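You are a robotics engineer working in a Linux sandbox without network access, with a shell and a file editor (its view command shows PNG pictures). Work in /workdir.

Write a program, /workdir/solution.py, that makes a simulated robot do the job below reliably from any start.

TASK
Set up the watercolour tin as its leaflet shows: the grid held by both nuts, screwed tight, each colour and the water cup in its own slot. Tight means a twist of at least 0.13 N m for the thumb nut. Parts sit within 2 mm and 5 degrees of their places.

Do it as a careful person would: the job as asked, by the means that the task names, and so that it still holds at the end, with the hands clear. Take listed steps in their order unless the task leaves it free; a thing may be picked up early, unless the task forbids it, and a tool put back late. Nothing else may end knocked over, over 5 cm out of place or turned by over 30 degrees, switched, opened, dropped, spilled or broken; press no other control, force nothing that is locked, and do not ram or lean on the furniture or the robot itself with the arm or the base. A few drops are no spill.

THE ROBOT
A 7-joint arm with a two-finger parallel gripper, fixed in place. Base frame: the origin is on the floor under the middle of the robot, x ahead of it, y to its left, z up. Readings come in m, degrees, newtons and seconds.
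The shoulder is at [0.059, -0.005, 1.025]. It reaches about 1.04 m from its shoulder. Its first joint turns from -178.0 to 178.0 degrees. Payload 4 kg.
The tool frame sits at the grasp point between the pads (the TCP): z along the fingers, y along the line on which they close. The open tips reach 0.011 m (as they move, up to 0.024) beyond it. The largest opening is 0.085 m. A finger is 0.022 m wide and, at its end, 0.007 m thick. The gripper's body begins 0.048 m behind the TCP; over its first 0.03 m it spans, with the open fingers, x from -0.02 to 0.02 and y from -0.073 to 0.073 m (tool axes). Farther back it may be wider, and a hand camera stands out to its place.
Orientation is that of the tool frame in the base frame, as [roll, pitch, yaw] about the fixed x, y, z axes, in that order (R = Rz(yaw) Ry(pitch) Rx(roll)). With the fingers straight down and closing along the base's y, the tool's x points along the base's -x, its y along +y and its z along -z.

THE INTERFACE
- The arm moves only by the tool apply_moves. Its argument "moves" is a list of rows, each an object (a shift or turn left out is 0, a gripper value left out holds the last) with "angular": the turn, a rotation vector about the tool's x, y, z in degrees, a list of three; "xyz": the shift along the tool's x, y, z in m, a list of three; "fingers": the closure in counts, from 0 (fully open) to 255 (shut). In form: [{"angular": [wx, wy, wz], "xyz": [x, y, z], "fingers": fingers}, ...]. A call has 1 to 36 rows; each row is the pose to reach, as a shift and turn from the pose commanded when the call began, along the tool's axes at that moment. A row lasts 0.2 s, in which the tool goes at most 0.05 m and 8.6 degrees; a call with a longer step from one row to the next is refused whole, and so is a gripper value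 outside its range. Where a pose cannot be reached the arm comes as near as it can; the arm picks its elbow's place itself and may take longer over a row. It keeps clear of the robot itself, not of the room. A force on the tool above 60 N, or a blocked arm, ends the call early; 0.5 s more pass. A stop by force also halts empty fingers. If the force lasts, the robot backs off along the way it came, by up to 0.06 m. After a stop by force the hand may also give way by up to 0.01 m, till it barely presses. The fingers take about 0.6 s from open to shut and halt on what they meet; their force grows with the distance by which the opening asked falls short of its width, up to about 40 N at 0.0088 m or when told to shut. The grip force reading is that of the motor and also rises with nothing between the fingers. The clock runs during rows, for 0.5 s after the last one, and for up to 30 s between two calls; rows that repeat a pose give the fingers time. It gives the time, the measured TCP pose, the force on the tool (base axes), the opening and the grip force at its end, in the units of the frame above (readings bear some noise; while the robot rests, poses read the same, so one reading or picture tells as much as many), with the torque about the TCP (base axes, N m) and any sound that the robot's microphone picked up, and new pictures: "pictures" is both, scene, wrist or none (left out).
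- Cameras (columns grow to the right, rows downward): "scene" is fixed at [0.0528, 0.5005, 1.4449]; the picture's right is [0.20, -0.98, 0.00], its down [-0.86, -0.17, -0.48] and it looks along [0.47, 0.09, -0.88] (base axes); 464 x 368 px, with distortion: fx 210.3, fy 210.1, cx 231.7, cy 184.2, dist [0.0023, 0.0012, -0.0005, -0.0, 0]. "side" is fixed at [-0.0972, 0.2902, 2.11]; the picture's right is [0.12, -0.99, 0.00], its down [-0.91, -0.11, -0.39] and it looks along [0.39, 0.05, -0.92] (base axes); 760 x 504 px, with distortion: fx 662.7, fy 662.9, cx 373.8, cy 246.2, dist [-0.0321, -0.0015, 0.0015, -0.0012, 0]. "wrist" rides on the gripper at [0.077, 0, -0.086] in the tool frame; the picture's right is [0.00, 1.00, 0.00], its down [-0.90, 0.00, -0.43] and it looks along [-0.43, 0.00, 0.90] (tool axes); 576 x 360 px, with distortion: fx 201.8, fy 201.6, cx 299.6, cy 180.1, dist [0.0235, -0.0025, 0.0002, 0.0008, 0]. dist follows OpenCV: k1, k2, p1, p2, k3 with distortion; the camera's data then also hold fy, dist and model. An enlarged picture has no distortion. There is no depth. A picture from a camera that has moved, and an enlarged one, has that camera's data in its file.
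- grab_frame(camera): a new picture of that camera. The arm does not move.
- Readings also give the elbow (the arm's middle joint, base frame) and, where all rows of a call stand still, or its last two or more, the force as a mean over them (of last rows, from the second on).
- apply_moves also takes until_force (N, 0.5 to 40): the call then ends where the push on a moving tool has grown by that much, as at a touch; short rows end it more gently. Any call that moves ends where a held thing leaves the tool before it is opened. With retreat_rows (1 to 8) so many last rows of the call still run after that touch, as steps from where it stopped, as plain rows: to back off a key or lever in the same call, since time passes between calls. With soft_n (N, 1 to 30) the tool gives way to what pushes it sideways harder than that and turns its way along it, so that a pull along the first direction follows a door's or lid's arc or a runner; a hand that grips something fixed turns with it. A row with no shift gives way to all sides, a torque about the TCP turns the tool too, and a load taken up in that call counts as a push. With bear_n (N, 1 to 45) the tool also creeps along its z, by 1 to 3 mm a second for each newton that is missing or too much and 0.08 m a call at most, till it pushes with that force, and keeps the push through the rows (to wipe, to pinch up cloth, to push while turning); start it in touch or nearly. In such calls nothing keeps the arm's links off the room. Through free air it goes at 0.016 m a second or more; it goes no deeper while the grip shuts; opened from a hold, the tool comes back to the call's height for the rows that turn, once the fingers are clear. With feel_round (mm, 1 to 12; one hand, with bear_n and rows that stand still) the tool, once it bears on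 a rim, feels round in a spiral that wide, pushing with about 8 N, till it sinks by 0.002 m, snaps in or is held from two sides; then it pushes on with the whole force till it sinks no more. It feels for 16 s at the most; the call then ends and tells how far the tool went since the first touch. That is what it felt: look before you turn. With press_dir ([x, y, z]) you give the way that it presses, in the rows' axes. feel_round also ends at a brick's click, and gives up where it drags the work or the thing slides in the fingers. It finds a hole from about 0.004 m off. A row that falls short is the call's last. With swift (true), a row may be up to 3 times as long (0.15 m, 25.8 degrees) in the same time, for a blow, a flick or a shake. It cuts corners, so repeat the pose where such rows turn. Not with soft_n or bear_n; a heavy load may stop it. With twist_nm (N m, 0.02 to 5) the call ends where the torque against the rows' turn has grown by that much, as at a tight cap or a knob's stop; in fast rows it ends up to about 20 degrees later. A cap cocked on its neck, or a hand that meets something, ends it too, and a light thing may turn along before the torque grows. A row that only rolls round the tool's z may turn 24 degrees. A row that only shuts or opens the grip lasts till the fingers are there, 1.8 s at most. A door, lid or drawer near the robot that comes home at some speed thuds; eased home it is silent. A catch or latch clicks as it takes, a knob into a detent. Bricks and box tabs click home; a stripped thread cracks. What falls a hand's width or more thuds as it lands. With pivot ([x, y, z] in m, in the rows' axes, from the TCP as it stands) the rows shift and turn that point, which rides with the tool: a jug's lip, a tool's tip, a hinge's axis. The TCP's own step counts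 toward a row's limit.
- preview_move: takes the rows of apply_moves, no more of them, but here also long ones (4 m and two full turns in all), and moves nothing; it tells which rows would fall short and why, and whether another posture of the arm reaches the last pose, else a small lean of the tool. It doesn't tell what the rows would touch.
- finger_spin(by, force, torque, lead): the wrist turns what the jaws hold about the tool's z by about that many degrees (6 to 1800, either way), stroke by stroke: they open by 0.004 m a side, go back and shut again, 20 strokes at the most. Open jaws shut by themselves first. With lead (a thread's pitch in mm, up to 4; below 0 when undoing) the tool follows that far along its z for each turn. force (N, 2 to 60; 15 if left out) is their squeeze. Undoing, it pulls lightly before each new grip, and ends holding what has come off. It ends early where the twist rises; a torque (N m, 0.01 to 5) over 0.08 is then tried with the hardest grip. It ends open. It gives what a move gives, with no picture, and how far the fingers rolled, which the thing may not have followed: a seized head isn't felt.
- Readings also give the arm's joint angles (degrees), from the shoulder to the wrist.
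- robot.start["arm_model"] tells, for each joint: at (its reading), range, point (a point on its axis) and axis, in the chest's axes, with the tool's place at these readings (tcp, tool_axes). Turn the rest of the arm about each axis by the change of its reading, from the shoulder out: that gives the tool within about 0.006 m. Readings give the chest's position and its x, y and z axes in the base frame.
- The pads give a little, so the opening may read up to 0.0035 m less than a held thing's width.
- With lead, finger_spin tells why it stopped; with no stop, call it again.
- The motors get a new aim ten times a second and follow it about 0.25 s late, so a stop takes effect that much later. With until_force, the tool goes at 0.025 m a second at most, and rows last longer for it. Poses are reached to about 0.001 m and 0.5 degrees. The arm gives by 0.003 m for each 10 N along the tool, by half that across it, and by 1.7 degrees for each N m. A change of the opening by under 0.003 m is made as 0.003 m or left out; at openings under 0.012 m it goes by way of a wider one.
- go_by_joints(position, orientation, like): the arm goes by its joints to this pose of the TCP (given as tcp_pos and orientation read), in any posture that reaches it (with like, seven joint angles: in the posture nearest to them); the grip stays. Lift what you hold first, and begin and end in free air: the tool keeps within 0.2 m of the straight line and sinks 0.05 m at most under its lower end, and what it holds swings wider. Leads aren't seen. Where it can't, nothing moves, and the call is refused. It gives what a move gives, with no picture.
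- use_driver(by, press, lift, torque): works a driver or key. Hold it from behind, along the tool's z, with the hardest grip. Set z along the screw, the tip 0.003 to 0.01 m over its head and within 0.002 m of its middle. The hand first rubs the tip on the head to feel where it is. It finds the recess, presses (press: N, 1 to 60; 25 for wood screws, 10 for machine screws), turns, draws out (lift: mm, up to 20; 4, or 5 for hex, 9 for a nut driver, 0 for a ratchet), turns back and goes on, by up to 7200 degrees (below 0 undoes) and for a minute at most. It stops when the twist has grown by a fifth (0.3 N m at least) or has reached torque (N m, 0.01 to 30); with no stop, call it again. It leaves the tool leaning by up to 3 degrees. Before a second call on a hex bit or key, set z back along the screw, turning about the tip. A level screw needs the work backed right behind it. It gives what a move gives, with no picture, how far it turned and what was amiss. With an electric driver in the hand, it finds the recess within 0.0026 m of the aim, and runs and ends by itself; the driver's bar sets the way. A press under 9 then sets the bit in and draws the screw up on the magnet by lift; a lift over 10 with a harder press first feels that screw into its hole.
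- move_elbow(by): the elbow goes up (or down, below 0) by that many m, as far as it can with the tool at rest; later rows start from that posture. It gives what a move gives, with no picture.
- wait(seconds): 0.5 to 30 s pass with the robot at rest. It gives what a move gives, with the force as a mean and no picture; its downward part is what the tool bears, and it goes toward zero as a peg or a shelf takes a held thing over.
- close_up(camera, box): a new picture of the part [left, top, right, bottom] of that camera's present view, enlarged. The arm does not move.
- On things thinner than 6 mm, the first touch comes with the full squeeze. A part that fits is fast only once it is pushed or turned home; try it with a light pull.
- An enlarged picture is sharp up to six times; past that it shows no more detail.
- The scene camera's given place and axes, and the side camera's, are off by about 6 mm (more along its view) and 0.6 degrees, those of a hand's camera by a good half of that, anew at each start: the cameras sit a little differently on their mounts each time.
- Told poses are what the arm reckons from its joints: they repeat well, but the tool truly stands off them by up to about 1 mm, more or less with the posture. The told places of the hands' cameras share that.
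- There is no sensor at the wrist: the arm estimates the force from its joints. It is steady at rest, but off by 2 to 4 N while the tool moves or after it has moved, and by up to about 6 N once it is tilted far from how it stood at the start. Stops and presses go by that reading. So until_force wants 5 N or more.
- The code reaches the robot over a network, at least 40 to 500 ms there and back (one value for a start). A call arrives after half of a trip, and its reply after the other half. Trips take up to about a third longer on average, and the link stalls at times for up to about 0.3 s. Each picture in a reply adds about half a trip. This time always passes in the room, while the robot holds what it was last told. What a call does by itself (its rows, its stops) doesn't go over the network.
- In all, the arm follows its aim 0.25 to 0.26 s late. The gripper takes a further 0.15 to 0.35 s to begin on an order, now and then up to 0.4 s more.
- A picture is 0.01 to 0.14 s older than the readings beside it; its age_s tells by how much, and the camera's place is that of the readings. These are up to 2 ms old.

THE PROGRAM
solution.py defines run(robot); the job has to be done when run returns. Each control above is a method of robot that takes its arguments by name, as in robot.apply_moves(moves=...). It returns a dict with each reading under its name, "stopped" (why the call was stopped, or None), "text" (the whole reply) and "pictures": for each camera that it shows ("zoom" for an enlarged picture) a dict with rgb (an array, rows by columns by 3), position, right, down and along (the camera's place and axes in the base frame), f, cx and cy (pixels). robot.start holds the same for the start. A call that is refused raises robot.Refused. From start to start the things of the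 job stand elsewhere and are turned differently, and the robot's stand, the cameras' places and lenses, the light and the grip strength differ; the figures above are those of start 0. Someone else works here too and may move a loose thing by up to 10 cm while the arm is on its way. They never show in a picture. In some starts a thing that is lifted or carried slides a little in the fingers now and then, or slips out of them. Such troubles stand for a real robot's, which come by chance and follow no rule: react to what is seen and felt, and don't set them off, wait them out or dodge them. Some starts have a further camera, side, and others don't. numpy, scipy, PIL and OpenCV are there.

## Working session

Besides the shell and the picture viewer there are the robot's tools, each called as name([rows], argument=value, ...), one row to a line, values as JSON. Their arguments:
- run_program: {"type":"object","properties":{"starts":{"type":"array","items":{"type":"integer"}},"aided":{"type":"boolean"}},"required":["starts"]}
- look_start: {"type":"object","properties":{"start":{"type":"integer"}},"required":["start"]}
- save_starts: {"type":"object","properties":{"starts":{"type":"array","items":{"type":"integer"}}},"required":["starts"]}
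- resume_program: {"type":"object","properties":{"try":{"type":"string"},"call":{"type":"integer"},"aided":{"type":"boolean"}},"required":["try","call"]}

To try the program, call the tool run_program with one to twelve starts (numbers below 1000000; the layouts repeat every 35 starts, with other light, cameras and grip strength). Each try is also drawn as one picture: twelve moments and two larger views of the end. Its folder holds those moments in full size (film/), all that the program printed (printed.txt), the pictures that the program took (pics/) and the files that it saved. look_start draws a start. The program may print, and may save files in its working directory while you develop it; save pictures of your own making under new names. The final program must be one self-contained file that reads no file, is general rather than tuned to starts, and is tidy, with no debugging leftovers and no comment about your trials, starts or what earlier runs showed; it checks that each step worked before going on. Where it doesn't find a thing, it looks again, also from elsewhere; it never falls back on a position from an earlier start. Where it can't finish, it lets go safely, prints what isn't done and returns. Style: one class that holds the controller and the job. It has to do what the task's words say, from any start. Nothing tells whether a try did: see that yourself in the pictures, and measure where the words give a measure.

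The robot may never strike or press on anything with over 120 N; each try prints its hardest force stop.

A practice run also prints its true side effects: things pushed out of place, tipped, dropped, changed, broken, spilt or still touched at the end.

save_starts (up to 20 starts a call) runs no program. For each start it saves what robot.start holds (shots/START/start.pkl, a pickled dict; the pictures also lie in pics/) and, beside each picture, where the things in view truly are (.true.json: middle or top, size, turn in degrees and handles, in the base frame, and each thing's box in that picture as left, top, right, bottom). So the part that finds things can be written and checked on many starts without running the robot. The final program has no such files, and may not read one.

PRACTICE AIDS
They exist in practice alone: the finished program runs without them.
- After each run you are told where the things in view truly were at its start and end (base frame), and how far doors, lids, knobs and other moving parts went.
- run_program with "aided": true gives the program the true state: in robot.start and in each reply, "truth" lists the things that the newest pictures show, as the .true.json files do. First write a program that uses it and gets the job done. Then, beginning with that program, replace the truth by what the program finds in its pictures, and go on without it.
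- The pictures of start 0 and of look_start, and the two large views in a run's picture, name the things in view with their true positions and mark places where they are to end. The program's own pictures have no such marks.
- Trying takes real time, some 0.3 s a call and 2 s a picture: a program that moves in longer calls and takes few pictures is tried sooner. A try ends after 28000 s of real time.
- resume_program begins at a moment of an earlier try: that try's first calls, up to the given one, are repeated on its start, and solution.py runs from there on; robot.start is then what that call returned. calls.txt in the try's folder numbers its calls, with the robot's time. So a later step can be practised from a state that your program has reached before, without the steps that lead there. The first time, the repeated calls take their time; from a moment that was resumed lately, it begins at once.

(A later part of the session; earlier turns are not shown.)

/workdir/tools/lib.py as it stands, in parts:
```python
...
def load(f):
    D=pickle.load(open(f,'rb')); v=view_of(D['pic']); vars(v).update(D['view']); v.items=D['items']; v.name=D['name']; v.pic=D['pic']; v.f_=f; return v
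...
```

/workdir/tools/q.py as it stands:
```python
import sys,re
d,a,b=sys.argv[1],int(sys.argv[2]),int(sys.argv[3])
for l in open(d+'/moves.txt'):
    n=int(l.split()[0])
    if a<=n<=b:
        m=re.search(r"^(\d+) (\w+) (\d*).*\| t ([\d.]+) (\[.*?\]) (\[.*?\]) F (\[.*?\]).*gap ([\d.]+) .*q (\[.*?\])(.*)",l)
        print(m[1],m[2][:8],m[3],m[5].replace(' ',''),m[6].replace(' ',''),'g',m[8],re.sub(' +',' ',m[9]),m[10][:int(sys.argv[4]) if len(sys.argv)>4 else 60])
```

```bash
cd /workdir && cat src/f_grip.py src/e_hand.py
```

```text
# ---------------------------------------------------------------- ways to grip a small part

STAND_OFF = 0.055
NUDGES = ((0, 0), (0, 0), (0, 0.0006), (0, -0.0006), (0.0006, 0), (-0.0006, 0))


def tool_axes(closing, fingers, point):
    pose = shift(*point)
    pose[:3, :3] = np.c_[np.cross(closing, fingers), closing, fingers]
    return pose


def closing_lines(part):
    """Lines along which a part can be pinched: direction, width, and whether it can be fitted from that grip."""
    x, y, z = part.pose[:3, :3].T
    if part.model is NUT:
        level = unit(np.cross(z, Z + 1e-4 * X))
        around = [mapped(turn(z, angle), level) for angle in range(0, 180, 15)]
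        lines = [(line, 0.022, True) for line in around] + [(z, 0.014, False)]
    else:
        lines = [(line, width, width == 0.022) for line, width in zip((x, y, z), part.model.size)]
    return [(sign * line, width, square) for line, width, square in lines for sign in (1, -1) if abs(line[2]) < 0.65]


def release_pitch(hold):
    """The tool pitch that sets a held part down most nearly upright, the quarter turns that it then lacks, and its tilt."""
    if abs(hold[1, 2]) > 0.7:
        side = hold[:3, 0] if abs(hold[2, 0]) > abs(hold[2, 1]) else hold[:3, 1]
        choices = [(1, heading((-s * side[2], s * side[0]))) for s in (1, -1)]
    else:
        top = heading((-hold[2, 2], hold[0, 2]))
        choices = [(abs(k), wrapped(top + 90 * k)) for k in (0, 1, -1, 2)]
    options = [(np.clip(want, CAMERA_DOWN, CAMERA_UP), lacking, abs(want - np.clip(want, CAMERA_DOWN, CAMERA_UP)))
               for lacking, want in choices]
    return min(options, key=lambda option: option[1] + 10 * (option[2] > 24) + option[2] / 100)


def grips_for(part):
    """All grips worth a thought, each with a cost. A final one takes the part straight to its place."""
    centre, top, grips = part.pose[:3, 3], part.pose[:3, 2], []
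    for line, width, square in closing_lines(part):
        if square and top[2] > 0.87:
            tool = tool_axes(line, -top, centre) @ shift(z=part.model.tip_depth - tip_reach(width))
            grips.append(Rec(tool=tool, width=width, final=True, cost=0.0))
        for pitch, twist, depth in itertools.product(range(CAMERA_DOWN, CAMERA_UP + 1, 10), (0, 15, -15), (0.004, 0.0, -0.003)):
            if twist and (part.model is NUT or abs(pitch) < 20):
                continue
            tool = tool_axes(line, unit(line * line[2] - Z), centre) @ turn(Y, pitch) @ shift(z=depth - tip_reach(width))
            hold = inverse(tool) @ part.pose
            _, lacking, tilt = release_pitch(hold)
            cost = 100 + 100 * lacking + tilt + 0.3 * abs(pitch) + 2 * abs(twist) - 3000 * depth + 30 * abs(line[2])
            swung = shift(*centre) @ turn(Z, twist) @ shift(*-centre)
            grips.append(Rec(tool=swung @ tool, width=width, final=False, cost=cost + 30 * (abs(line @ top) > 0.7)))
    return grips


def rib_grips(grid):
    """Grips on either rib of the grid, best with the camera looking at the nearer stud hole."""
    grips = []
    for side, outward, pitch in itertools.product((1, -1), (1, -1), (0, 8, -8, 16, -16, 24, -24)):
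        tip = shift(side * RIB_X, 0, PLATE + 0.003 + 0.011 * np.sin(np.radians(abs(pitch))))
        tool = grid @ tip @ pointing_down(90 - 90 * side * outward, pitch) @ shift(z=-tip_reach(0.004))
        grips.append(Rec(tool=tool, width=0.004, final=True, cost=abs(pitch) + 30 * (outward < 0)))
    return grips


def squared(model, hold):
    """A thing's pose in the tool's axes once the pads have pushed it to the middle and square."""
    axes = np.vstack([hold[:3, :3].T, -hold[:3, :3].T])
    round_side = model is NUT and abs(hold[1, 2]) < 0.7
    across = unit(Y - hold[:3, 2] * hold[1, 2]) if round_side else axes[axes[:, 1].argmax()]
    return placed(aligning(across, Y) @ hold, hold[:3, 3] * (1, 0, 1))


# ---------------------------------------------------------------- the hand and its paths

OPEN = 0.0852
UPPER_ARM, FOREARM, WRIST = 0.42, 0.314, 0.3095
CAMERA_DOWN, CAMERA_UP = -25, 55


def tip_reach(gap):
    """How far the fingertips reach beyond the TCP at an opening."""
    return 0.011 + np.sqrt(0.057 ** 2 - (gap / 2 - 0.0055) ** 2) - np.sqrt(0.057 ** 2 - 0.037 ** 2)


def gripper_blocks(gap, tool=np.eye(4)):
    blocks = [block(tool @ shift(z=-0.064), (0.04, 0.146, 0.032))]
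    for side in (1, -1):
        tip = tool @ shift(0, side * gap / 2, tip_reach(gap))
        blocks += [block(tip @ shift(0, side * 0.0035, -0.019), (0.022, 0.007, 0.038)),
                   block(tip @ shift(0, side * 0.01, -0.023), (0.015, 0.007, 0.034)),
                   block(tip @ shift(0, side * 0.021, -0.027) @ turn(X, side * 33), (0.015, 0.007, 0.042)),
                   block(tip @ shift(0, side * 0.018, -0.055), (0.038, 0.042, 0.036))]
    return blocks


@functools.lru_cache(maxsize=None)
def fingertip_model(gap):
    """The outline of the two pads as the hand's camera sees them against a light ground."""
    tip, edges = tip_reach(gap), []
    for side in (1, -1):
        inner, outer = side * gap / 2, side * (gap / 2 + 0.0065)
        for start, end, first, second in (((0.0095, 0.7 * inner + 0.3 * outer, tip - 0.0015), (0.0095, 0.15 * inner + 0.85 * outer, tip - 0.0015), X, Z),
                                          ((-0.0055, inner, tip), (0.0055, inner, tip), -side * Y, Z),
                                          ((-0.011, inner, tip - 0.006), (-0.011, inner, tip - 0.03), -side * Y, -X),
                                          ((0.011, outer, tip - 0.004), (0.011, outer, tip - 0.008), side * Y, X)):
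            edges.append(edge_rows(np.linspace(start, end, 8), first, second, OUTLINE, -1))
    return Rec(edges=np.vstack(edges), solids=[])


def surface_points(solid, spacing):
    axes = [np.linspace(-h, h, int(count) + 1) for h, count in zip(solid.half, np.ceil(2 * solid.half / spacing))]
    points = np.array(list(itertools.product(*axes)))
    return mapped(solid.pose, points[(np.abs(points) >= solid.half).any(1)])


@functools.lru_cache(maxsize=None)
def hand_points(gap):
    """Points on the outside of gripper, camera and wrist, in the tool's axes."""
    mount = [block(shift(-0.006, 0, -0.124), (0.094, 0.086, 0.092)), block(shift(0.072, 0, -0.101), (0.066, 0.034, 0.048)),
             block(shift(0.058, 0, -0.149), (0.052, 0.104, 0.044)), block(shift(z=-0.265), (0.1, 0.1, 0.19))]
    tips = [block(shift(0, side * (gap / 2 + 0.0035), tip_reach(gap) - 0.005), (0.022, 0.007, 0.01)) for side in (1, -1)]
    return np.vstack([surface_points(b, np.clip(1.2 * b.half.min(), 0.008, 0.05)) for b in gripper_blocks(gap) + mount]
                     + [surface_points(b, (0.0025, 0.007, 0.0025)) for b in tips])


def clearance(points, poses, obstacles):
    """The least distance between obstacles and points that ride with the tool through some poses."""
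    cloud = np.vstack([mapped(pose, points) for pose in poses])
    return min(distance_to(solid, cloud).min() for solid in obstacles)


def lean_and_roll(tool, shoulder):
    """A tool's lean from straight down (a rotation vector), and its camera's bearing from straight out."""
    lean = aligning(-Z, tool[:3, 2])
    return rotation_vector(lean), wrapped(heading(lean[:3, :3].T @ tool[:3, 0]) - heading(tool[:3, 3] - shoulder))


def to_wrist(tool, shoulder):
    return tool[:3, 3] - WRIST * tool[:3, 2] - shoulder


def slack(tool, shoulder):
    """How far the arm is from being folded up or stretched out."""
    span = np.linalg.norm(to_wrist(tool, shoulder))
    return min(span - 0.295, UPPER_ARM + FOREARM - 0.01 - span)


def in_reach(tool, shoulder):
    return slack(tool, shoulder) > 0 and abs(lean_and_roll(tool, shoulder)[1]) <= 150


def elbow_places(tool, shoulder, swing=35):
    """Where the elbow may be, to either side. It swings widest where the hand lines up with the forearm."""
    wrist = to_wrist(tool, shoulder)
    span, left = np.linalg.norm(wrist), unit(np.cross(Z, wrist))
    rise = np.degrees(np.arccos(min((span ** 2 + UPPER_ARM ** 2 - FOREARM ** 2) / (2 * span * UPPER_ARM), 1)))
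    elbow = mapped(turn(left, -rise), UPPER_ARM * unit(wrist))
    if np.cross(unit(wrist - elbow), tool[:3, 2]) @ left < 0.4:
        swing = 60
    return shoulder + np.array([mapped(turn(unit(wrist), side * swing), elbow) for side in (1, -1)])


def straight(start, goal, shoulder, step):
    """Poses on a straight line, a row apart; the camera never swings past the wrist's stop."""
    (lean0, roll0), (lean1, roll1) = lean_and_roll(start, shoulder), lean_and_roll(goal, shoulder)
    swing = wrapped(heading(goal[:3, 3] - shoulder) - heading(start[:3, 3] - shoulder))
    turning = np.hypot(abs(roll1 - roll0 + swing) + 0.3 * abs(swing), np.linalg.norm(lean1 - lean0))
    count = int(np.ceil(max(np.linalg.norm(goal[:3, 3] - start[:3, 3]) / step, turning / 7, 1)))
    poses = []
    for share in np.arange(1, count + 1) / count:
        point = start[:3, 3] + share * (goal[:3, 3] - start[:3, 3])
        yaw = heading(point - shoulder) + roll0 + share * (roll1 - roll0)
        poses.append(placed(turn(lean0 + share * (lean1 - lean0)) @ pointing_down(yaw), point))
    return poses


def raised(pose, height):
    return shift(z=height) @ pose
```

View /workdir/view/m1.png

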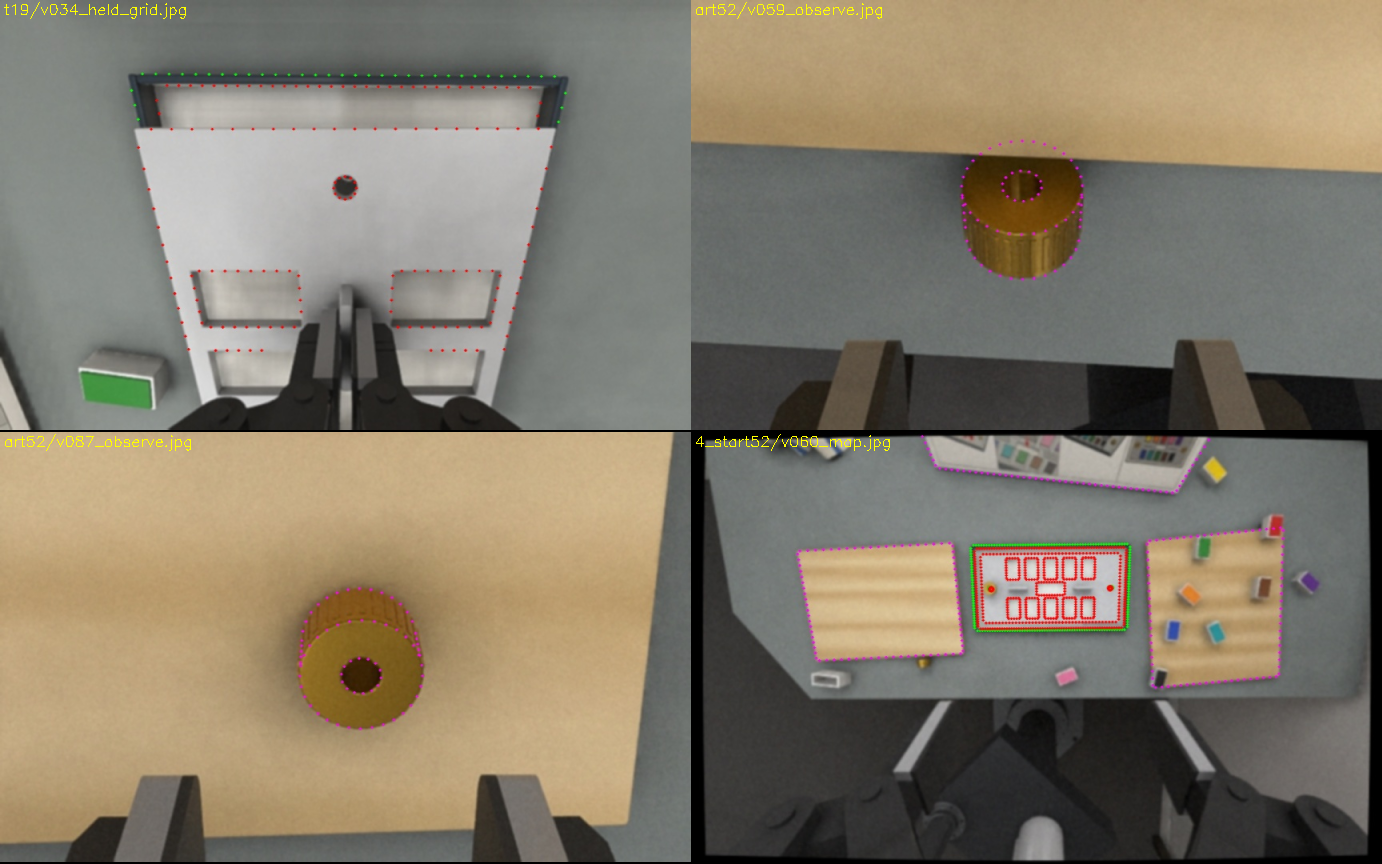

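```bash
cd /workdir && python3 tools/q.py runs/024_start52 113 118 300; grep -n 'sighting nut' runs/024_start52/log.txt | cut -c1-150; grep 'sighting pan' runs/024_start21/log.txt | grep '\[0\.[89][0-9]* *0\.[67][0-9]* *0\.[01]' | cut -c1-150; grep -v 'sighting\|search' runs/024_start63/log.txt | grep -B6 -A8 '!!!' | cut -c1-170
```

```text
113 apply_mo 7 [0.1948,0.444,0.8203] [179.9,25.3,51.5] g 0.0355 [ 62 53 -12 73 2 79 -21]   []
115 apply_mo 4 [0.187,0.4383,0.7962] [-179.9,24.9,52.0] g 0.0355 [ 62 54 -13 76 2 74 -21]   []
116 apply_mo 8 [0.1803,0.43,0.7742] [-180.0,24.8,52.0] g 0.0355 [ 62 55 -12 79 2 70 -21]  stopped in row 8: the force on the tool changed by as much as was asked; the commanded pose now lies on the row's line, as far along as the tool got ["stopped in row 8: the force on the tool changed by as much as was asked; the commanded pose now lies on the row's line, as far along as the tool got
117 apply_mo 5 [0.1947,0.4483,0.8243] [-179.9,24.8,52.0] g 0.0355 [ 62 53 -13 72 2 79 -21]   []
118 apply_mo 13 [0.3709,0.2759,1.1038] [-179.8,-17.8,44.8] g 0.0848 [34 2 -6 97 -2 64 5]   []
4:18 38s sighting nut score 0.62 tilt 87 [174.3  419.85 751.65]  v007
10:25 43s sighting nut score 0.89 tilt 2 [305.85 259.23 747.45]  v013
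11:26 43s sighting nut score 0.63 tilt 86 [175.6  419.4  751.96]  v014
23:41 63s sighting nut score 0.53 tilt 51 [979.27 297.36 753.11]  v026
24:42 63s sighting nut score 0.49 tilt 58 [963.59 206.92 753.13]  v027
25:43 63s sighting nut score 0.59 tilt 88 [1008.29  141.15  751.51]  v028
73:122 354s sighting nut score 0.65 tilt 87 [174.6  420.23 751.14]  v062
90:143 378s sighting nut score 0.58 tilt 52 [978.67 297.01 753.17]  v079
91:144 378s sighting nut score 0.52 tilt 53 [964.   193.56 753.25]  v080
94:149 389s sighting nut score 0.89 tilt 89 [174.06 420.97 751.45]  v083
107:190 481s sighting nut score 0.92 tilt 1 [279.31 469.58 753.5 ]  v090
186 690s error [-0.04  0.2  10.32 -0.14  0.16  0.26] F [0.9, -1.0, -0.6] 
187 692s error [ 0.1   0.49  1.32 -0.14  0.16  0.26] F [0.5, -0.6, 1.5] 
190 695s placed yellow pan score 0.90 [-0.05  0.8   1.78  1.4  -0.84 -0.25] v074
190 695s done yellow pan
192 698s observe pan score 0.90 tilt 1 moved [-0.09 -0.15 -0.54] low 739.8 [0.82 0.44 0.14] v075
195 704s pinch pan final cost -10 open 0.036 gap 0.0220 f 15 lean/roll [1. 0. 0.] 21.0 err [ 0.42 -0.06  0.13 -0.19 -0.02  0.01]
198 709s trouble !!! orange pan the pan slipped out of the fingers | stopped in row 3: the held thing left the tool; the commanded pose is now the measured one
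200 712s map boards 2 [('tin', 0.8), ('grid', 0.44), ('leaflet', 0.76)] v076
241 773s observe pan score 0.95 tilt 2 moved [ 0.72  0.32 -0.08] low 742.9 [0.83 0.45 0.14] v107
244 780s pinch pan transfer cost 131 open 0.044 gap 0.0361 f 14 lean/roll [10. 11.  0.] 94.0 err [ 0.9  -0.21 -0.25 -0.16  0.01  0.28]
250 793s set_down pan tilt 0 low 748.8
252 797s observe pan score 0.94 tilt 1 moved [1.   0.14 0.32] low 747.2 [0.87 0.46 0.11] v108
255 803s pinch pan final cost -10 open 0.036 gap 0.0220 f 14 lean/roll [ 1. -0.  0.] 91.0 err [-0.2   0.49  0.26 -0.32 -0.27  0.22]
259 811s hold score 0.86 pos [ 0.67  0.05 23.14] change [ 0.36  0.05 -0.97] [ 0.4   0.57 -0.47] v109
259 811s grid score 0.76 85 change [ 0.51 -1.38 -0.62 -0.   -0.   -0.04] v110
--
359 994s set_down pan tilt 89 low 749.7
361 998s observe pan score 0.66 tilt 91 moved [0.1  0.19 0.05] low 747.3 [0.18 0.24 0.1 ] v136
364 1005s pinch pan transfer cost 124 open 0.050 gap 0.0361 f 12 lean/roll [ 18. -52.   0.] 1.0 err [ 0.19 -0.43 -0.49  0.06 -0.1   0.  ]
370 1018s set_down pan tilt 11 low 748.7
372 1022s observe pan score 0.90 tilt 1 moved [ 2.18 -0.37  0.42] low 747.4 [0.18 0.41 0.18] v137
375 1029s pinch pan final cost -10 open 0.036 gap 0.0220 f 14 lean/roll [ 1. -0.  0.] 90.0 err [-0.09  0.14  0.36  0.11  0.35 -0.15]
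377 1032s trouble !!! green pan the pan slipped out of the fingers | stopped in row 4: the held thing left the tool; the commanded pose is now the measured one
379 1035s map boards 2 [('tin', 0.85), ('grid', 0.44), ('leaflet', 0.55)] v138
391 1057s observe pan score 0.90 tilt 1 moved [ 0.12 -0.    0.23] low 748.1 [0.19 0.42 0.19] v146
394 1064s pinch pan final cost -10 open 0.036 gap 0.0220 f 14 lean/roll [1. 0. 0.] 85.0 err [-0.36  0.45  0.26 -0.03  0.07 -0.37]
398 1070s hold score 0.92 pos [ 0.21 -0.09 23.87] change [-0.12 -0.09 -0.25] [-0.03 -0.98  0.42] v147
398 1070s grid score 0.79 80 change [ 0.54 -0.52  0.23  0.    0.   -0.07] v148
399 1072s error [-0.12 -0.11  9.78 -0.16  0.27  0.04] F [0.2, -2.1, 0.2] 
400 1074s error [-0.06  0.22  1.48 -0.06 -0.23  0.03] F [1.0, 0.0, 1.8] 
403 1077s placed green pan score 0.96 [-0.21  0.79  2.06  1.87  0.27  0.24] v149
```

```bash
cd /workdir && grep -il 'crack' runs/02[14]_*/moves.txt; cat runs/024_*/moves.txt | grep -io "sound[^']*" | sort | uniq -c | sort -rn | head; ls runs/024_start27 | grep -v '^v[0-9]'; ls runs/024_start27/film; ls; ls shots | wc -l
```

```text
calls.txt
film
film.png
log.txt
moves.txt
pics
printed.txt
solution.py
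00_0s.png
01_28s.png
02_49s.png
03_75s.png
04_105s.png
05_127s.png
06_262s.png
07_368s.png
08_590s.png
09_730s.png
10_856s.png
11_1023s.png
__pycache__
dev
pics
runs
shots
solution.py
src
start0
tools
view
35
```

View /workdir/runs/024_start27/film.png

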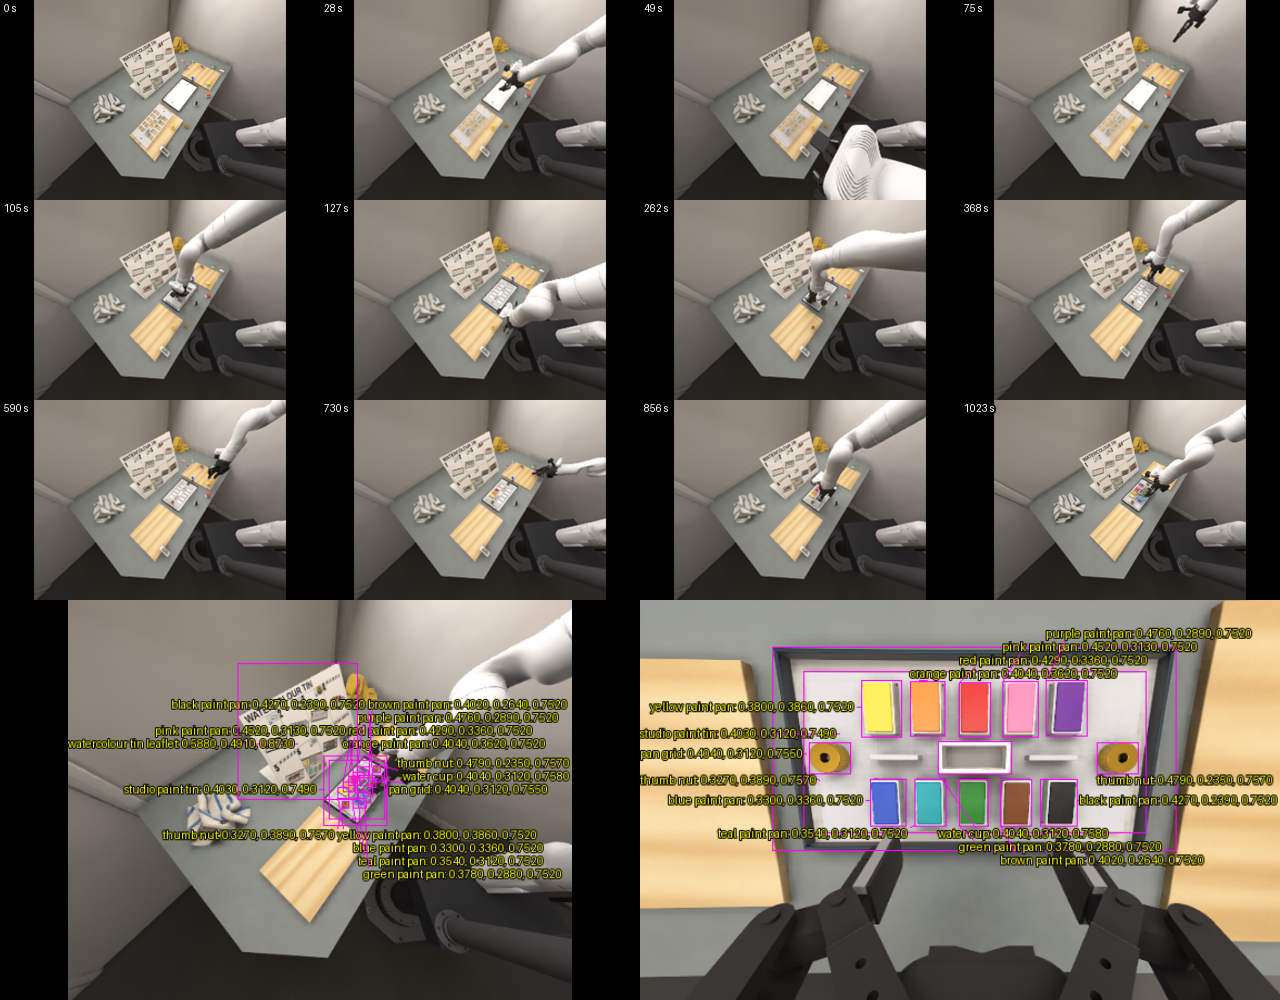

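```bash
cd /workdir && cat > tools/leafs.py <<'E'
import glob, pickle, numpy as np, cv2
ims=[]
for d in sorted(glob.glob('runs/02[14]_start*')):
    best=None
    for f in sorted(glob.glob(d+'/v*_cal.jpg'))[:3]+sorted(glob.glob(d+'/v*_map.jpg'))[:1]:
        pass
    f=sorted(glob.glob(d+'/v*_map.jpg'))[0]
    p=pickle.load(open(f[:f.rindex('/')+5]+'.pkl','rb'))
    im=p['pic']['rgb'][...,::-1]
    c=cv2.resize(im[0:70,170:430],None,fx=1.8,fy=1.8,interpolation=cv2.INTER_CUBIC).copy()
    cv2.putText(c,d.split('start')[1],(2,14),0,0.5,(0,0,255),1); ims.append(c)
ims=ims[:24]
cv2.imwrite('view/m1.png',np.vstack([np.hstack(ims[i:i+3]) for i in range(0,24,3)]))
E
python3 tools/leafs.py; ls start0/pics pics | head -20
```

```text
pics:

start0/pics:
000_scene.json
000_scene.png
000_side.json
000_side.png
000_wrist.json
000_wrist.png
```

View /workdir/view/m1.png

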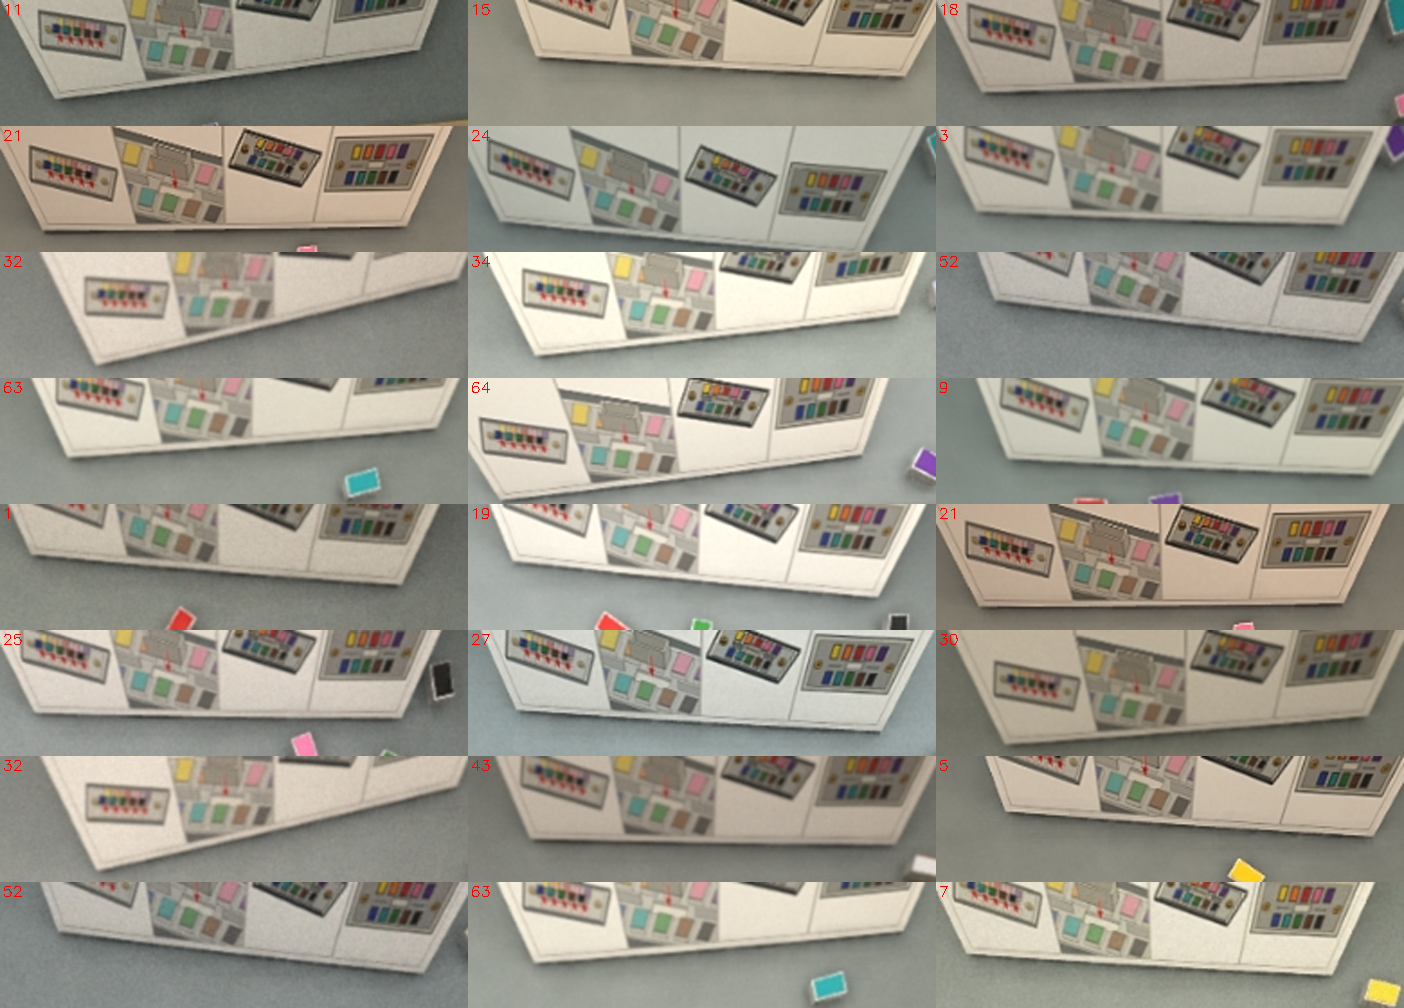

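```bash
cd /workdir && cat src/a_geom.py | head -40; cat src/b_shapes.py; sed -n 262,281p src/y_job.py
```

```text
import collections
import functools
import itertools
from types import SimpleNamespace as Rec

import cv2
import numpy as np
from scipy.optimize import linear_sum_assignment
from scipy.spatial.transform import Rotation

X, Y, Z = np.eye(3)


# ---------------------------------------------------------------- poses (4 x 4, metres, degrees)

def shift(x=0.0, y=0.0, z=0.0):
    pose = np.eye(4)
    pose[:3, 3] = x, y, z
    return pose


def turn(axis, degrees=1.0):
    pose = np.eye(4)
    pose[:3, :3] = cv2.Rodrigues(np.radians(np.asarray(axis, float) * degrees))[0]
    return pose


def placed(pose, point):
    """The orientation of pose, at another point."""
    pose = pose.copy()
    pose[:3, 3] = point
    return pose


def nudged(pose, change):
    """Pose shifted by change[:3] (mm) and turned about its own origin by change[3:] (degrees), in base axes."""
    return placed(turn(change[3:]) @ pose, pose[:3, 3] + np.asarray(change[:3]) / 1000)


def inverse(pose):

# ---------------------------------------------------------------- edge models
# A model is a table with a row per edge point: place, normals of the two faces that meet there, kind, tone.
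# Tone tells whether the thing is lighter (1) or darker (-1) than what lies behind it, 0 if that varies.

CONVEX, CONCAVE, OUTLINE = 0, 1, 2


def edge_rows(points, first, second, kind, tone):
    points = np.asarray(points, float)
    columns = [points, first, second, [kind], [tone]]
    return np.hstack([np.broadcast_to(c, (len(points), np.shape(c)[-1])) for c in columns])


def rectangle_edges(centre, size, count, face=Z, wall=1, kind=CONVEX, tone=0):
    """A level rectangle where a face meets walls that look outward (wall 1) or inward (-1)."""
    rows = []
    for (out, along), sign in itertools.product(((0, 1), (1, 0)), (1, -1)):
        extent = max(0.42 * size[along], size[along] / 2 - 0.005)
        steps = np.linspace(-extent, extent, count[along])[:, None] * np.eye(3)[along]
        normal = sign * np.eye(3)[out]
        rows.append(edge_rows(np.add(centre, normal * size[out] / 2 + steps), face, wall * normal, kind, tone))
    return np.vstack(rows)


def box_edges(centre, size, count, kind=CONVEX, tone=0):
    rows = [rectangle_edges(centre + s * Z * size[2] / 2, size, count, s * Z, 1, kind, tone) for s in (1, -1)]
    for a, b in itertools.product((1, -1), repeat=2):
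        steps = np.linspace(-0.38, 0.38, count[2])[:, None] * size[2] * Z
        rows.append(edge_rows(centre + steps + (a * size[0] / 2, b * size[1] / 2, 0), a * X, b * Y, kind, tone))
    return np.vstack(rows)


def spokes(count, phase=0.0):
    angles = 2 * np.pi * (np.arange(count) + phase) / count
    return np.c_[np.cos(angles), np.sin(angles), np.zeros(count)]


def circle_edges(centre, diameter, count, face=Z, wall=1, kind=CONVEX, tone=0):
    return edge_rows(centre + spokes(count) * diameter / 2, face, wall * spokes(count), kind, tone)


def barrel_edges(centre, diameter, heights, tone=0):
    return np.vstack([edge_rows(centre + spokes(48) * diameter / 2 + h * Z, spokes(48, -0.5), spokes(48, 0.5),
                                OUTLINE, tone) for h in heights])


# ---------------------------------------------------------------- the kit
# Tin and grid: origin under their middle, x to the right and y away from the robot. Small parts: origin in the middle.

FLOOR, RIM, STUD_TOP, STUD_X = 0.004, 0.0142, 0.016, 0.108
PLATE, RIB_TOP, RIB_X = 0.006, 0.022, 0.0575
BOARD, BOARD_SIZES = 0.009, ((0.24, 0.27), (0.28, 0.2))
PAINTS = {"yellow pan": (0.82, 0.69, 0.14), "orange pan": (0.85, 0.46, 0.15), "red pan": (0.68, 0.18, 0.16),
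          "pink pan": (0.87, 0.45, 0.60), "purple pan": (0.38, 0.23, 0.51), "blue pan": (0.24, 0.32, 0.65),
          "teal pan": (0.22, 0.56, 0.60), "green pan": (0.24, 0.48, 0.24), "brown pan": (0.40, 0.26, 0.18),
          "black pan": (0.15, 0.14, 0.14)}
SLOTS = {name: (0.034 * (k % 5 - 2), 0.035 if k < 5 else -0.035) for k, name in enumerate(PAINTS)}


def tin_model():
    outer, inner = (0.28, 0.15), (0.2742, 0.1442)
    edges = [rectangle_edges(RIM * Z, outer, (60, 32), Z, 1, OUTLINE, -1),
             rectangle_edges(0 * Z, outer, (60, 32), -Z, 1, OUTLINE, -1),
             rectangle_edges(RIM * Z, inner, (60, 32), Z, -1, OUTLINE, -1),
             rectangle_edges(FLOOR * Z, inner, (60, 32), Z, -1, CONCAVE, 1)]
    for stud in (STUD_X * X, -STUD_X * X):
        edges += [circle_edges(stud + STUD_TOP * Z, 0.0059, 16, Z, 1, OUTLINE, -1),
                  barrel_edges(stud, 0.0059, np.linspace(0.007, 0.014, 4), -1)]
    return Rec(name="tin", edges=np.vstack(edges), solids=[], size=np.array([*outer, RIM]))


def grid_model():
    edges = [rectangle_edges(PLATE * Z, (0.25, 0.122), (40, 20), tone=1),
             rectangle_edges(PLATE * Z, (0.0512, 0.0232), (10, 5), wall=-1, tone=1)]
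    edges += [rectangle_edges((x, y, PLATE), (0.0232, 0.0372), (5, 8), wall=-1, tone=1) for x, y in SLOTS.values()]
    edges += [circle_edges((s * STUD_X, 0, PLATE), 0.007, 12, wall=-1, tone=1) for s in (1, -1)]
    ribs = [block(shift(s * RIB_X, 0, RIB_TOP / 2), (0.034, 0.004, RIB_TOP)) for s in (1, -1)]
    return Rec(name="grid", edges=np.vstack(edges), solids=ribs, size=np.array([0.25, 0.122, PLATE]))


def pan_model():
    body, centre = np.array([0.022, 0.0361, 0.0147]), -0.00115 * Z
    shell = box_edges(centre, body, (6, 10, 4), tone=1)
    paint = box_edges(0.007 * Z, (0.0192, 0.0334, 0.0016), (6, 10, 1), OUTLINE, -1)
    return Rec(name="pan", edges=np.vstack([shell, paint]), solids=[block(shift(*centre), body - 2e-4)],
               size=np.array([0.022, 0.036, 0.017]), tip_depth=0.0, outline=box_edges(centre, body, (4, 6, 3), tone=1))


def cup_model():
    size = np.array([0.05, 0.022, 0.028])
    edges = [box_edges(0 * Z, size, (12, 6, 6), tone=1), rectangle_edges(0.014 * Z, (0.0443, 0.0163), (12, 6), wall=-1, tone=1)]
    return Rec(name="cup", edges=np.vstack(edges), solids=[block(shift(), size - 2e-4)],
               size=size, tip_depth=-0.005, outline=box_edges(0 * Z, size, (7, 4, 4), tone=1))


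def nut_model():
    rims = [circle_edges(s * 0.007 * Z, 0.0218, 32, s * Z) for s in (1, -1)]
    bores = [circle_edges(s * 0.007 * Z, 0.0071, 14, s * Z, -1) for s in (1, -1)]
    edges = np.vstack(rims + bores + [barrel_edges(0 * Z, 0.0218, np.linspace(-0.0045, 0.0045, 5))])
    return Rec(name="nut", edges=edges, solids=[block(shift(), (0.015, 0.015, 0.0136))],
               size=np.array([0.022, 0.022, 0.014]), tip_depth=0.0035, outline=np.vstack(rims)[::2])


def leaflet_model():
    """The printed face of the tent card and its two sides; origin in the middle of the face's foot."""
    face = rectangle_edges(0.14 * Y, (0.42, 0.28), (40, 30), tone=1)
    lean = turn(X, 70)
    face[:, :9] = np.hstack([mapped(lean, face[:, k:k + 3]) for k in (0, 3, 6)])
    front = lean @ shift(0, 0.14, -0.02)
    return Rec(name="leaflet", edges=face, solids=[], sides=(front, shift(y=0.193) @ turn(Z, 180) @ front))


TIN, GRID, PAN, CUP, NUT, LEAFLET = tin_model(), grid_model(), pan_model(), cup_model(), nut_model(), leaflet_model()

# The leaflet's steps after the grid, in their order, with each part's place in the grid's axes.
PLACES = {"left nut": Rec(model=NUT, pose=shift(-STUD_X, 0, PLATE + 0.007)),
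          "right nut": Rec(model=NUT, pose=shift(STUD_X, 0, PLATE + 0.007)),
          **{name: Rec(model=PAN, pose=shift(x, y, PAN.size[2] / 2)) for name, (x, y) in SLOTS.items()},
          "water cup": Rec(model=CUP, pose=shift(z=CUP.size[2] / 2))}


def body_of(model, pose, margin=0.0):
    """A thing as a block."""
    return block(pose @ shift(z=model.size[2] / 2 * (model is GRID or model is TIN)), model.size + margin)


def ribs_of(grid, margin=0.0):
    return [block(grid @ rib.pose, 2 * rib.half + margin) for rib in GRID.solids]


def corners(model):
    if model is NUT:
        return np.vstack([spokes(16) * 0.011 + s * 0.007 * Z for s in (1, -1)])
    return np.array(list(itertools.product((-0.5, 0.5), repeat=3))) * model.size


def lowest(model, pose):
    return mapped(pose, corners(model))[:, 2].min()

        seen = [p.model for p in self.parts if p.score > SURE] + [PLACES[name].model for name in self.placed]
        return [model for model in (PAN, CUP, NUT)
                if sum(m is model for m in seen) < sum(place.model is model for place in PLACES.values())]

    def survey(self):
        """Find every loose thing anew: on the table and, if one is still lacking, in the tin."""
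        self.map_table()
        self.parts = []
        for x, y in np.add(SURVEY, next(self.sidesteps)):
            if self.missing():
                self.go_above(self.bench, (x, np.clip(y, -0.13, 0.05), 0.38), pitch=15 + 100 * max(y - 0.05, 0))
                view = self.look(mapped(self.bench, (x, y + 0.03, 0)), 0.37)
                known = [body_of(TIN, self.tin, 0.004), body_of(GRID, self.grid, 0.008)]
                known += [block(side.pose, 2 * side.half - 0.012) for side in self.leaflet]
                self.search(view, known, functools.partial(oddness, view, *self.grounds))
        if self.missing() and "grid" in self.done:
            view = self.look_into_tin()
            self.search(view, self.placed_parts(margin=0.004) + ribs_of(self.grid, 0.004),
                        lambda scale, _: changes(view, self.grid, self.empty_grid, scale))
```

```bash
cd /workdir && awk 'length>120 && !/self\.note/ {print FILENAME":"FNR": "$0}' src/c_fit.py src/d_find.py src/g_search.py src/y_job.py src/a_geom.py; grep -n '#' src/*.py | grep -v -- '-----' | cut -c1-170; grep -h 'spin\|error' runs/024_start43/log.txt | sed -n 3,16p | cut -c1-150
```

```text
src/d_find.py:85:     return np.insert(rectangle_edges(0 * Z, np.delete(size, axis) - 0.0014, (4, 4))[:, :2], axis, sign * size[axis] / 2, axis=1)
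src/g_search.py:50:             outline = mapped(turn(Z, yaw), np.array([(1, 1, 0), (1, -1, 0), (-1, -1, 0), (-1, 1, 0)]) * (length / 2, width / 2, 0) + (x, y, 0))
src/g_search.py:51:             cv2.fillConvexPoly(pattern, np.rint((outline[:, :2] / PLAN_STEP + half) * 16).astype(np.int32), weight, shift=4)
src/g_search.py:53:         _, score, _, cell = cv2.minMaxLoc(cv2.filter2D(plan.astype(np.float32), -1, pattern, borderType=cv2.BORDER_CONSTANT))
src/g_search.py:94:             outline = mapped(inverse(frame) @ pose, [(length * a, width * b, 0) for a, b in ((0.5, 0.5), (0.5, -0.5), (-0.5, -0.5), (-0.5, 0.5))])
src/g_search.py:114:         points = mapped(inverse(view.pose) @ solid.pose, np.array(list(itertools.product((1, -1), repeat=3))) * solid.half)
src/g_search.py:169:     """Corrections to the camera's and the tin's pose, from views of the tin and of the fingertips, and their worst score."""
src/y_job.py:177:         return [block(self.bench @ shift(side * (extent + 0.285)), (0.4, 2, 2)) for side, extent in self.extents.items()]
src/b_shapes.py:3:# A model is a table with a row per edge point: place, normals of the two faces that meet there, kind, tone.
src/b_shapes.py:4:# Tone tells whether the thing is lighter (1) or darker (-1) than what lies behind it, 0 if that varies.
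src/b_shapes.py:49:# Tin and grid: origin under their middle, x to the right and y away from the robot. Small parts: origin in the middle.
src/b_shapes.py:116:# The leaflet's steps after the grid, in their order, with each part's place in the grid's axes.
src/y_job.py:474:        if self.reply["joint angles"][5] < 10:  # the wrist is past its dead point and could flip on the way back
63 123s error [-0.11  0.38  9.17 -0.29 -0.34  0.6 ] F [-1.0, 0.6, -1.3] 
64 125s error [-0.14  0.59  5.87 -0.09 -0.24  0.9 ] F [0.7, 0.7, -0.2] stopped
65 183s spin ['fingers rolled: 720.0', 'strokes: 6'] None
72 253s spin ['fingers rolled: 890.0', 'strokes: 6'] None
79 318s spin ['fingers rolled: 543.0', 'strokes: 6', 'stopped: the twist at the wrist rose to the torque asked for'] the twist at the wrist rose to th
86 339s spin ['fingers rolled: 22.0', 'strokes: 2', 'stopped: the twist at the wrist rose to the torque asked for'] the twist at the wrist rose to the
126 432s error [  0.92   0.02   9.16   0.02  -0.31 -28.1 ] F [-0.3, 1.2, -1.0] 
127 433s error [  0.15   0.7    6.95   0.27  -0.04 -28.4 ] F [-1.0, 1.5, 0.6] stopped
128 451s error [ -0.91  -3.18   2.96   0.05   0.01 -27.5 ] F [-2.2, -0.3, 8.2] 
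137 525s spin ['fingers rolled: 920.0', 'strokes: 6'] None
145 601s spin ['fingers rolled: 920.0', 'strokes: 6'] None
153 653s spin ['fingers rolled: 330.0', 'strokes: 5', 'stopped: the twist at the wrist rose to the torque asked for'] the twist at the wrist rose to t
160 676s spin ['fingers rolled: 23.0', 'strokes: 2', 'stopped: the twist at the wrist rose to the torque asked for'] the twist at the wrist rose to th
174 699s error [-0.43  0.02  9.87  0.27  0.03 -0.12] F [-0.3, 0.2, -0.3] 
```

```bash
cd /workdir && cat dev/m5.py; sed -n 84,183p src/d_find.py; cat runs/02[14]_*/log.txt | grep spin | grep -v stopped | grep -o 'rolled: [0-9]*' | sort | uniq -c | sort -k3 -n | awk '{printf "%s:%s ", $3,$1}'
```

```text
class D2(Dev):
    def feel(self, goal, force=6, step=0.002):
        left = super().feel(goal, force, step)
        return 1 if self.held and self.held.model is NUT and step == 0.002 and left > 0.003 and left < 0.008 else left
    def fit_nut(self, name):
        self.start_nut(name)
        view = self.look(mapped(self.grid, PLACES[name].pose[:3, 3]), 0.08)
        self.follow_grid(view, view.hand); self.offset_from_place(name, view)
    def steps_left(self):
        return [n for n in ('grid', 'left nut', 'right nut') if n not in self.done]
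    def inspect(self): pass
def run(robot):
    D2(Spy(robot)).work()
    print(''.join(l[:110].rstrip() + '\n' for l in open('log.txt') if 'on stud' in l or 'placed' in l))
    """Points just inside the border of a box's face."""
    return np.insert(rectangle_edges(0 * Z, np.delete(size, axis) - 0.0014, (4, 4))[:, :2], axis, sign * size[axis] / 2, axis=1)


def looks_like_brass(view, pose, blockers):
    """Share of a nut's visible surface that has its colour."""
    ring = spokes(16)
    points = np.vstack([ring * 0.011, ring * 0.007 + 0.007 * Z, ring * 0.007 - 0.007 * Z])
    rgb = face_colours(view, pose, points, np.vstack([ring, ring * 0 + Z, ring * 0 - Z]), blockers)
    good = (saturation(rgb / view.white) > 0.45) & (rgb[:, 0] > 0.85 * rgb[:, 1]) & (rgb[:, 1] > 0.45 * rgb[:, 0])
    return np.append(good, True).mean()


def looks_like_plastic(view, model, pose, blockers):
    """How well a pan's or the cup's faces look as they should: plain white but for the top, and bright from above."""
    shares, weights, bright = [1.0], [0.01], 1.0
    pose, size = pose @ model.solids[0].pose, 2 * model.solids[0].half
    dimmest = min(0.52 * view.white.min(), 1.25 * np.percentile(view.levels[::8, ::8, 3], 75))
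    for axis, sign in itertools.product(range(3), (1, -1)):
        normal = sign * np.eye(3)[axis]
        rgb = face_colours(view, pose, face_points(size, axis, sign), normal, blockers)
        border = face_colours(view, pose, face_border(size, axis, sign), normal, blockers).min(1)
        if len(rgb) and len(border):
            plain = np.mean((saturation(rgb / view.white) < 0.36) & (rgb.min(1) > 0.72 * np.percentile(border, 70))
                            & (rgb.max(1) > 40))
            shares.append(plain if (axis, sign) != (2, 1) else 1 - plain * (0.6 if model is PAN else 0.2))
            weights.append(len(rgb) * unit(view.pose[:3, 3] - pose[:3, 3]) @ pose[:3, :3] @ normal)
            if sign * pose[2, axis] == np.abs(pose[2, :3]).max():
                bright = np.clip((np.median(border) / dimmest - 0.7) / 0.3, 0, 1)
    return bright * np.average(shares, weights=weights)


def judged(view, model, pose, blockers=()):
    """A sighting of a part, with a score from 0 to 1."""
    looks = looks_like_brass(view, pose, blockers) if model is NUT else looks_like_plastic(view, model, pose, blockers)
    score = agreement(view, model, pose, blockers) * (0.25 + 0.75 * looks)
    return Rec(model=model, pose=pose, score=score, paint=paint_of(view, pose, blockers) if model is PAN else None)


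def polished(view, model, pose, blockers=()):
    """The best fit from a rough pose, which may have the part the wrong way up."""
    shell = Rec(edges=model.outline, solids=[])
    pose = refined(view, shell, pose, (2, 1.5, 1), blockers, (5, 5, 3, 12, 12, 12))
    flipped = pose @ turn(X, 180) @ shift(z=0.0023 if model is PAN else 0)
    return max((judged(view, model, refined(view, model, p, (1, 0.7, 0.5), blockers, (5, 5, 3, 10, 10, 10)), blockers)
                for p in ((pose,) if model is NUT else (pose, flipped))), key=lambda s: s.score)


def recognise(view, point, ground, models=(PAN, CUP, NUT), blockers=(), guess=None):
    """The part that best explains the picture near a point."""
    sightings = [polished(view, model, pose, blockers)
                 for model in models for pose in rough_poses(view, model, point, ground) + [guess] if pose is not None]
    for sighting in sightings:
        sighting.score *= 1 - np.clip((abs(lowest(sighting.model, sighting.pose) - ground) - 0.012) / 0.03, 0, 1)
    best = max(sightings, key=lambda s: s.score)
    if best.model is NUT and best.pose[:3, 2] @ (Z if guess is None else guess[:3, 2]) < 0:
        best.pose = best.pose @ turn(X, 180)
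    return best


def paint_of(view, pose, blockers=()):
    """Colour of a pan's paint against white, and how far (0 to 1) this view of it can be trusted."""
    rgb = face_colours(view, pose, face_points((0.019, 0.033, 0.016), 2, 1), Z, blockers)
    trust = 1.0 if pose[2, 2] > 0.7 else 0.5
    if not len(rgb):
        rim, shell = rectangle_edges(0.0071 * Z, (0.0192, 0.0334), (5, 8)), PAN.solids[0]
        rgb = face_colours(view, pose, rim[:, :3], rim[:, 6:9], [*blockers, block(pose @ shell.pose, 2 * shell.half)])
        trust = 0.2
    if len(rgb) < 3:
        return Rec(rgb=np.ones(3), trust=0.0)
    return Rec(rgb=np.median(rgb, axis=0) / view.white, trust=trust)


def paint_mismatch(paint, name):
    """How unlike its name some paint is. Gloss adds white and shade dims it, so mainly its hue counts."""
    seen, known = (np.subtract(rgb, np.mean(rgb)) for rgb in (paint.rgb, PAINTS[name]))
    gains = np.geomspace(0.15, 1.6, 30)
    errors = np.sum((seen - gains[:, None] * known) ** 2, axis=1) / (0.02 + 0.12 * np.linalg.norm(seen)) ** 2
    return paint.trust * np.log1p(np.min(errors + (np.log(gains) * paint.trust ** 2 / 0.25) ** 2))


def rested(view, part, supports):
    """A part's pose, slid along the line of sight till it rests on something."""
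    ray = part.pose[:3, 3] - view.pose[:3, 3]
    points = corners(NUT) if part.model is NUT else surface_points(body_of(part.model, np.eye(4)), 0.006)

    def misfit(share):
        gap = clearance(points, [shift(*share * ray) @ part.pose], supports)
        return (share / 0.012) ** 2 + 4 * np.log1p((gap / 0.001) ** 2)

    return shift(*min(np.linspace(-0.04, 0.04, 41), key=misfit) * ray) @ part.pose


def settled(model, pose, ground):
    """The pose that a part let go on level ground falls into."""
    axes = np.vstack([pose[:3, :3].T, -pose[:3, :3].T])
    if model is NUT:
        axes = np.vstack([axes[[2, 5]], unit(Z - axes[2] * axes[2, 2])])
    pose = placed(aligning(axes[axes[:, 2].argmax()], Z) @ pose, pose[:3, 3])
    return shift(z=ground - lowest(model, pose)) @ pose
720:46 880:5 890:6 900:5 910:9 920:12 930:7 940:4 
```

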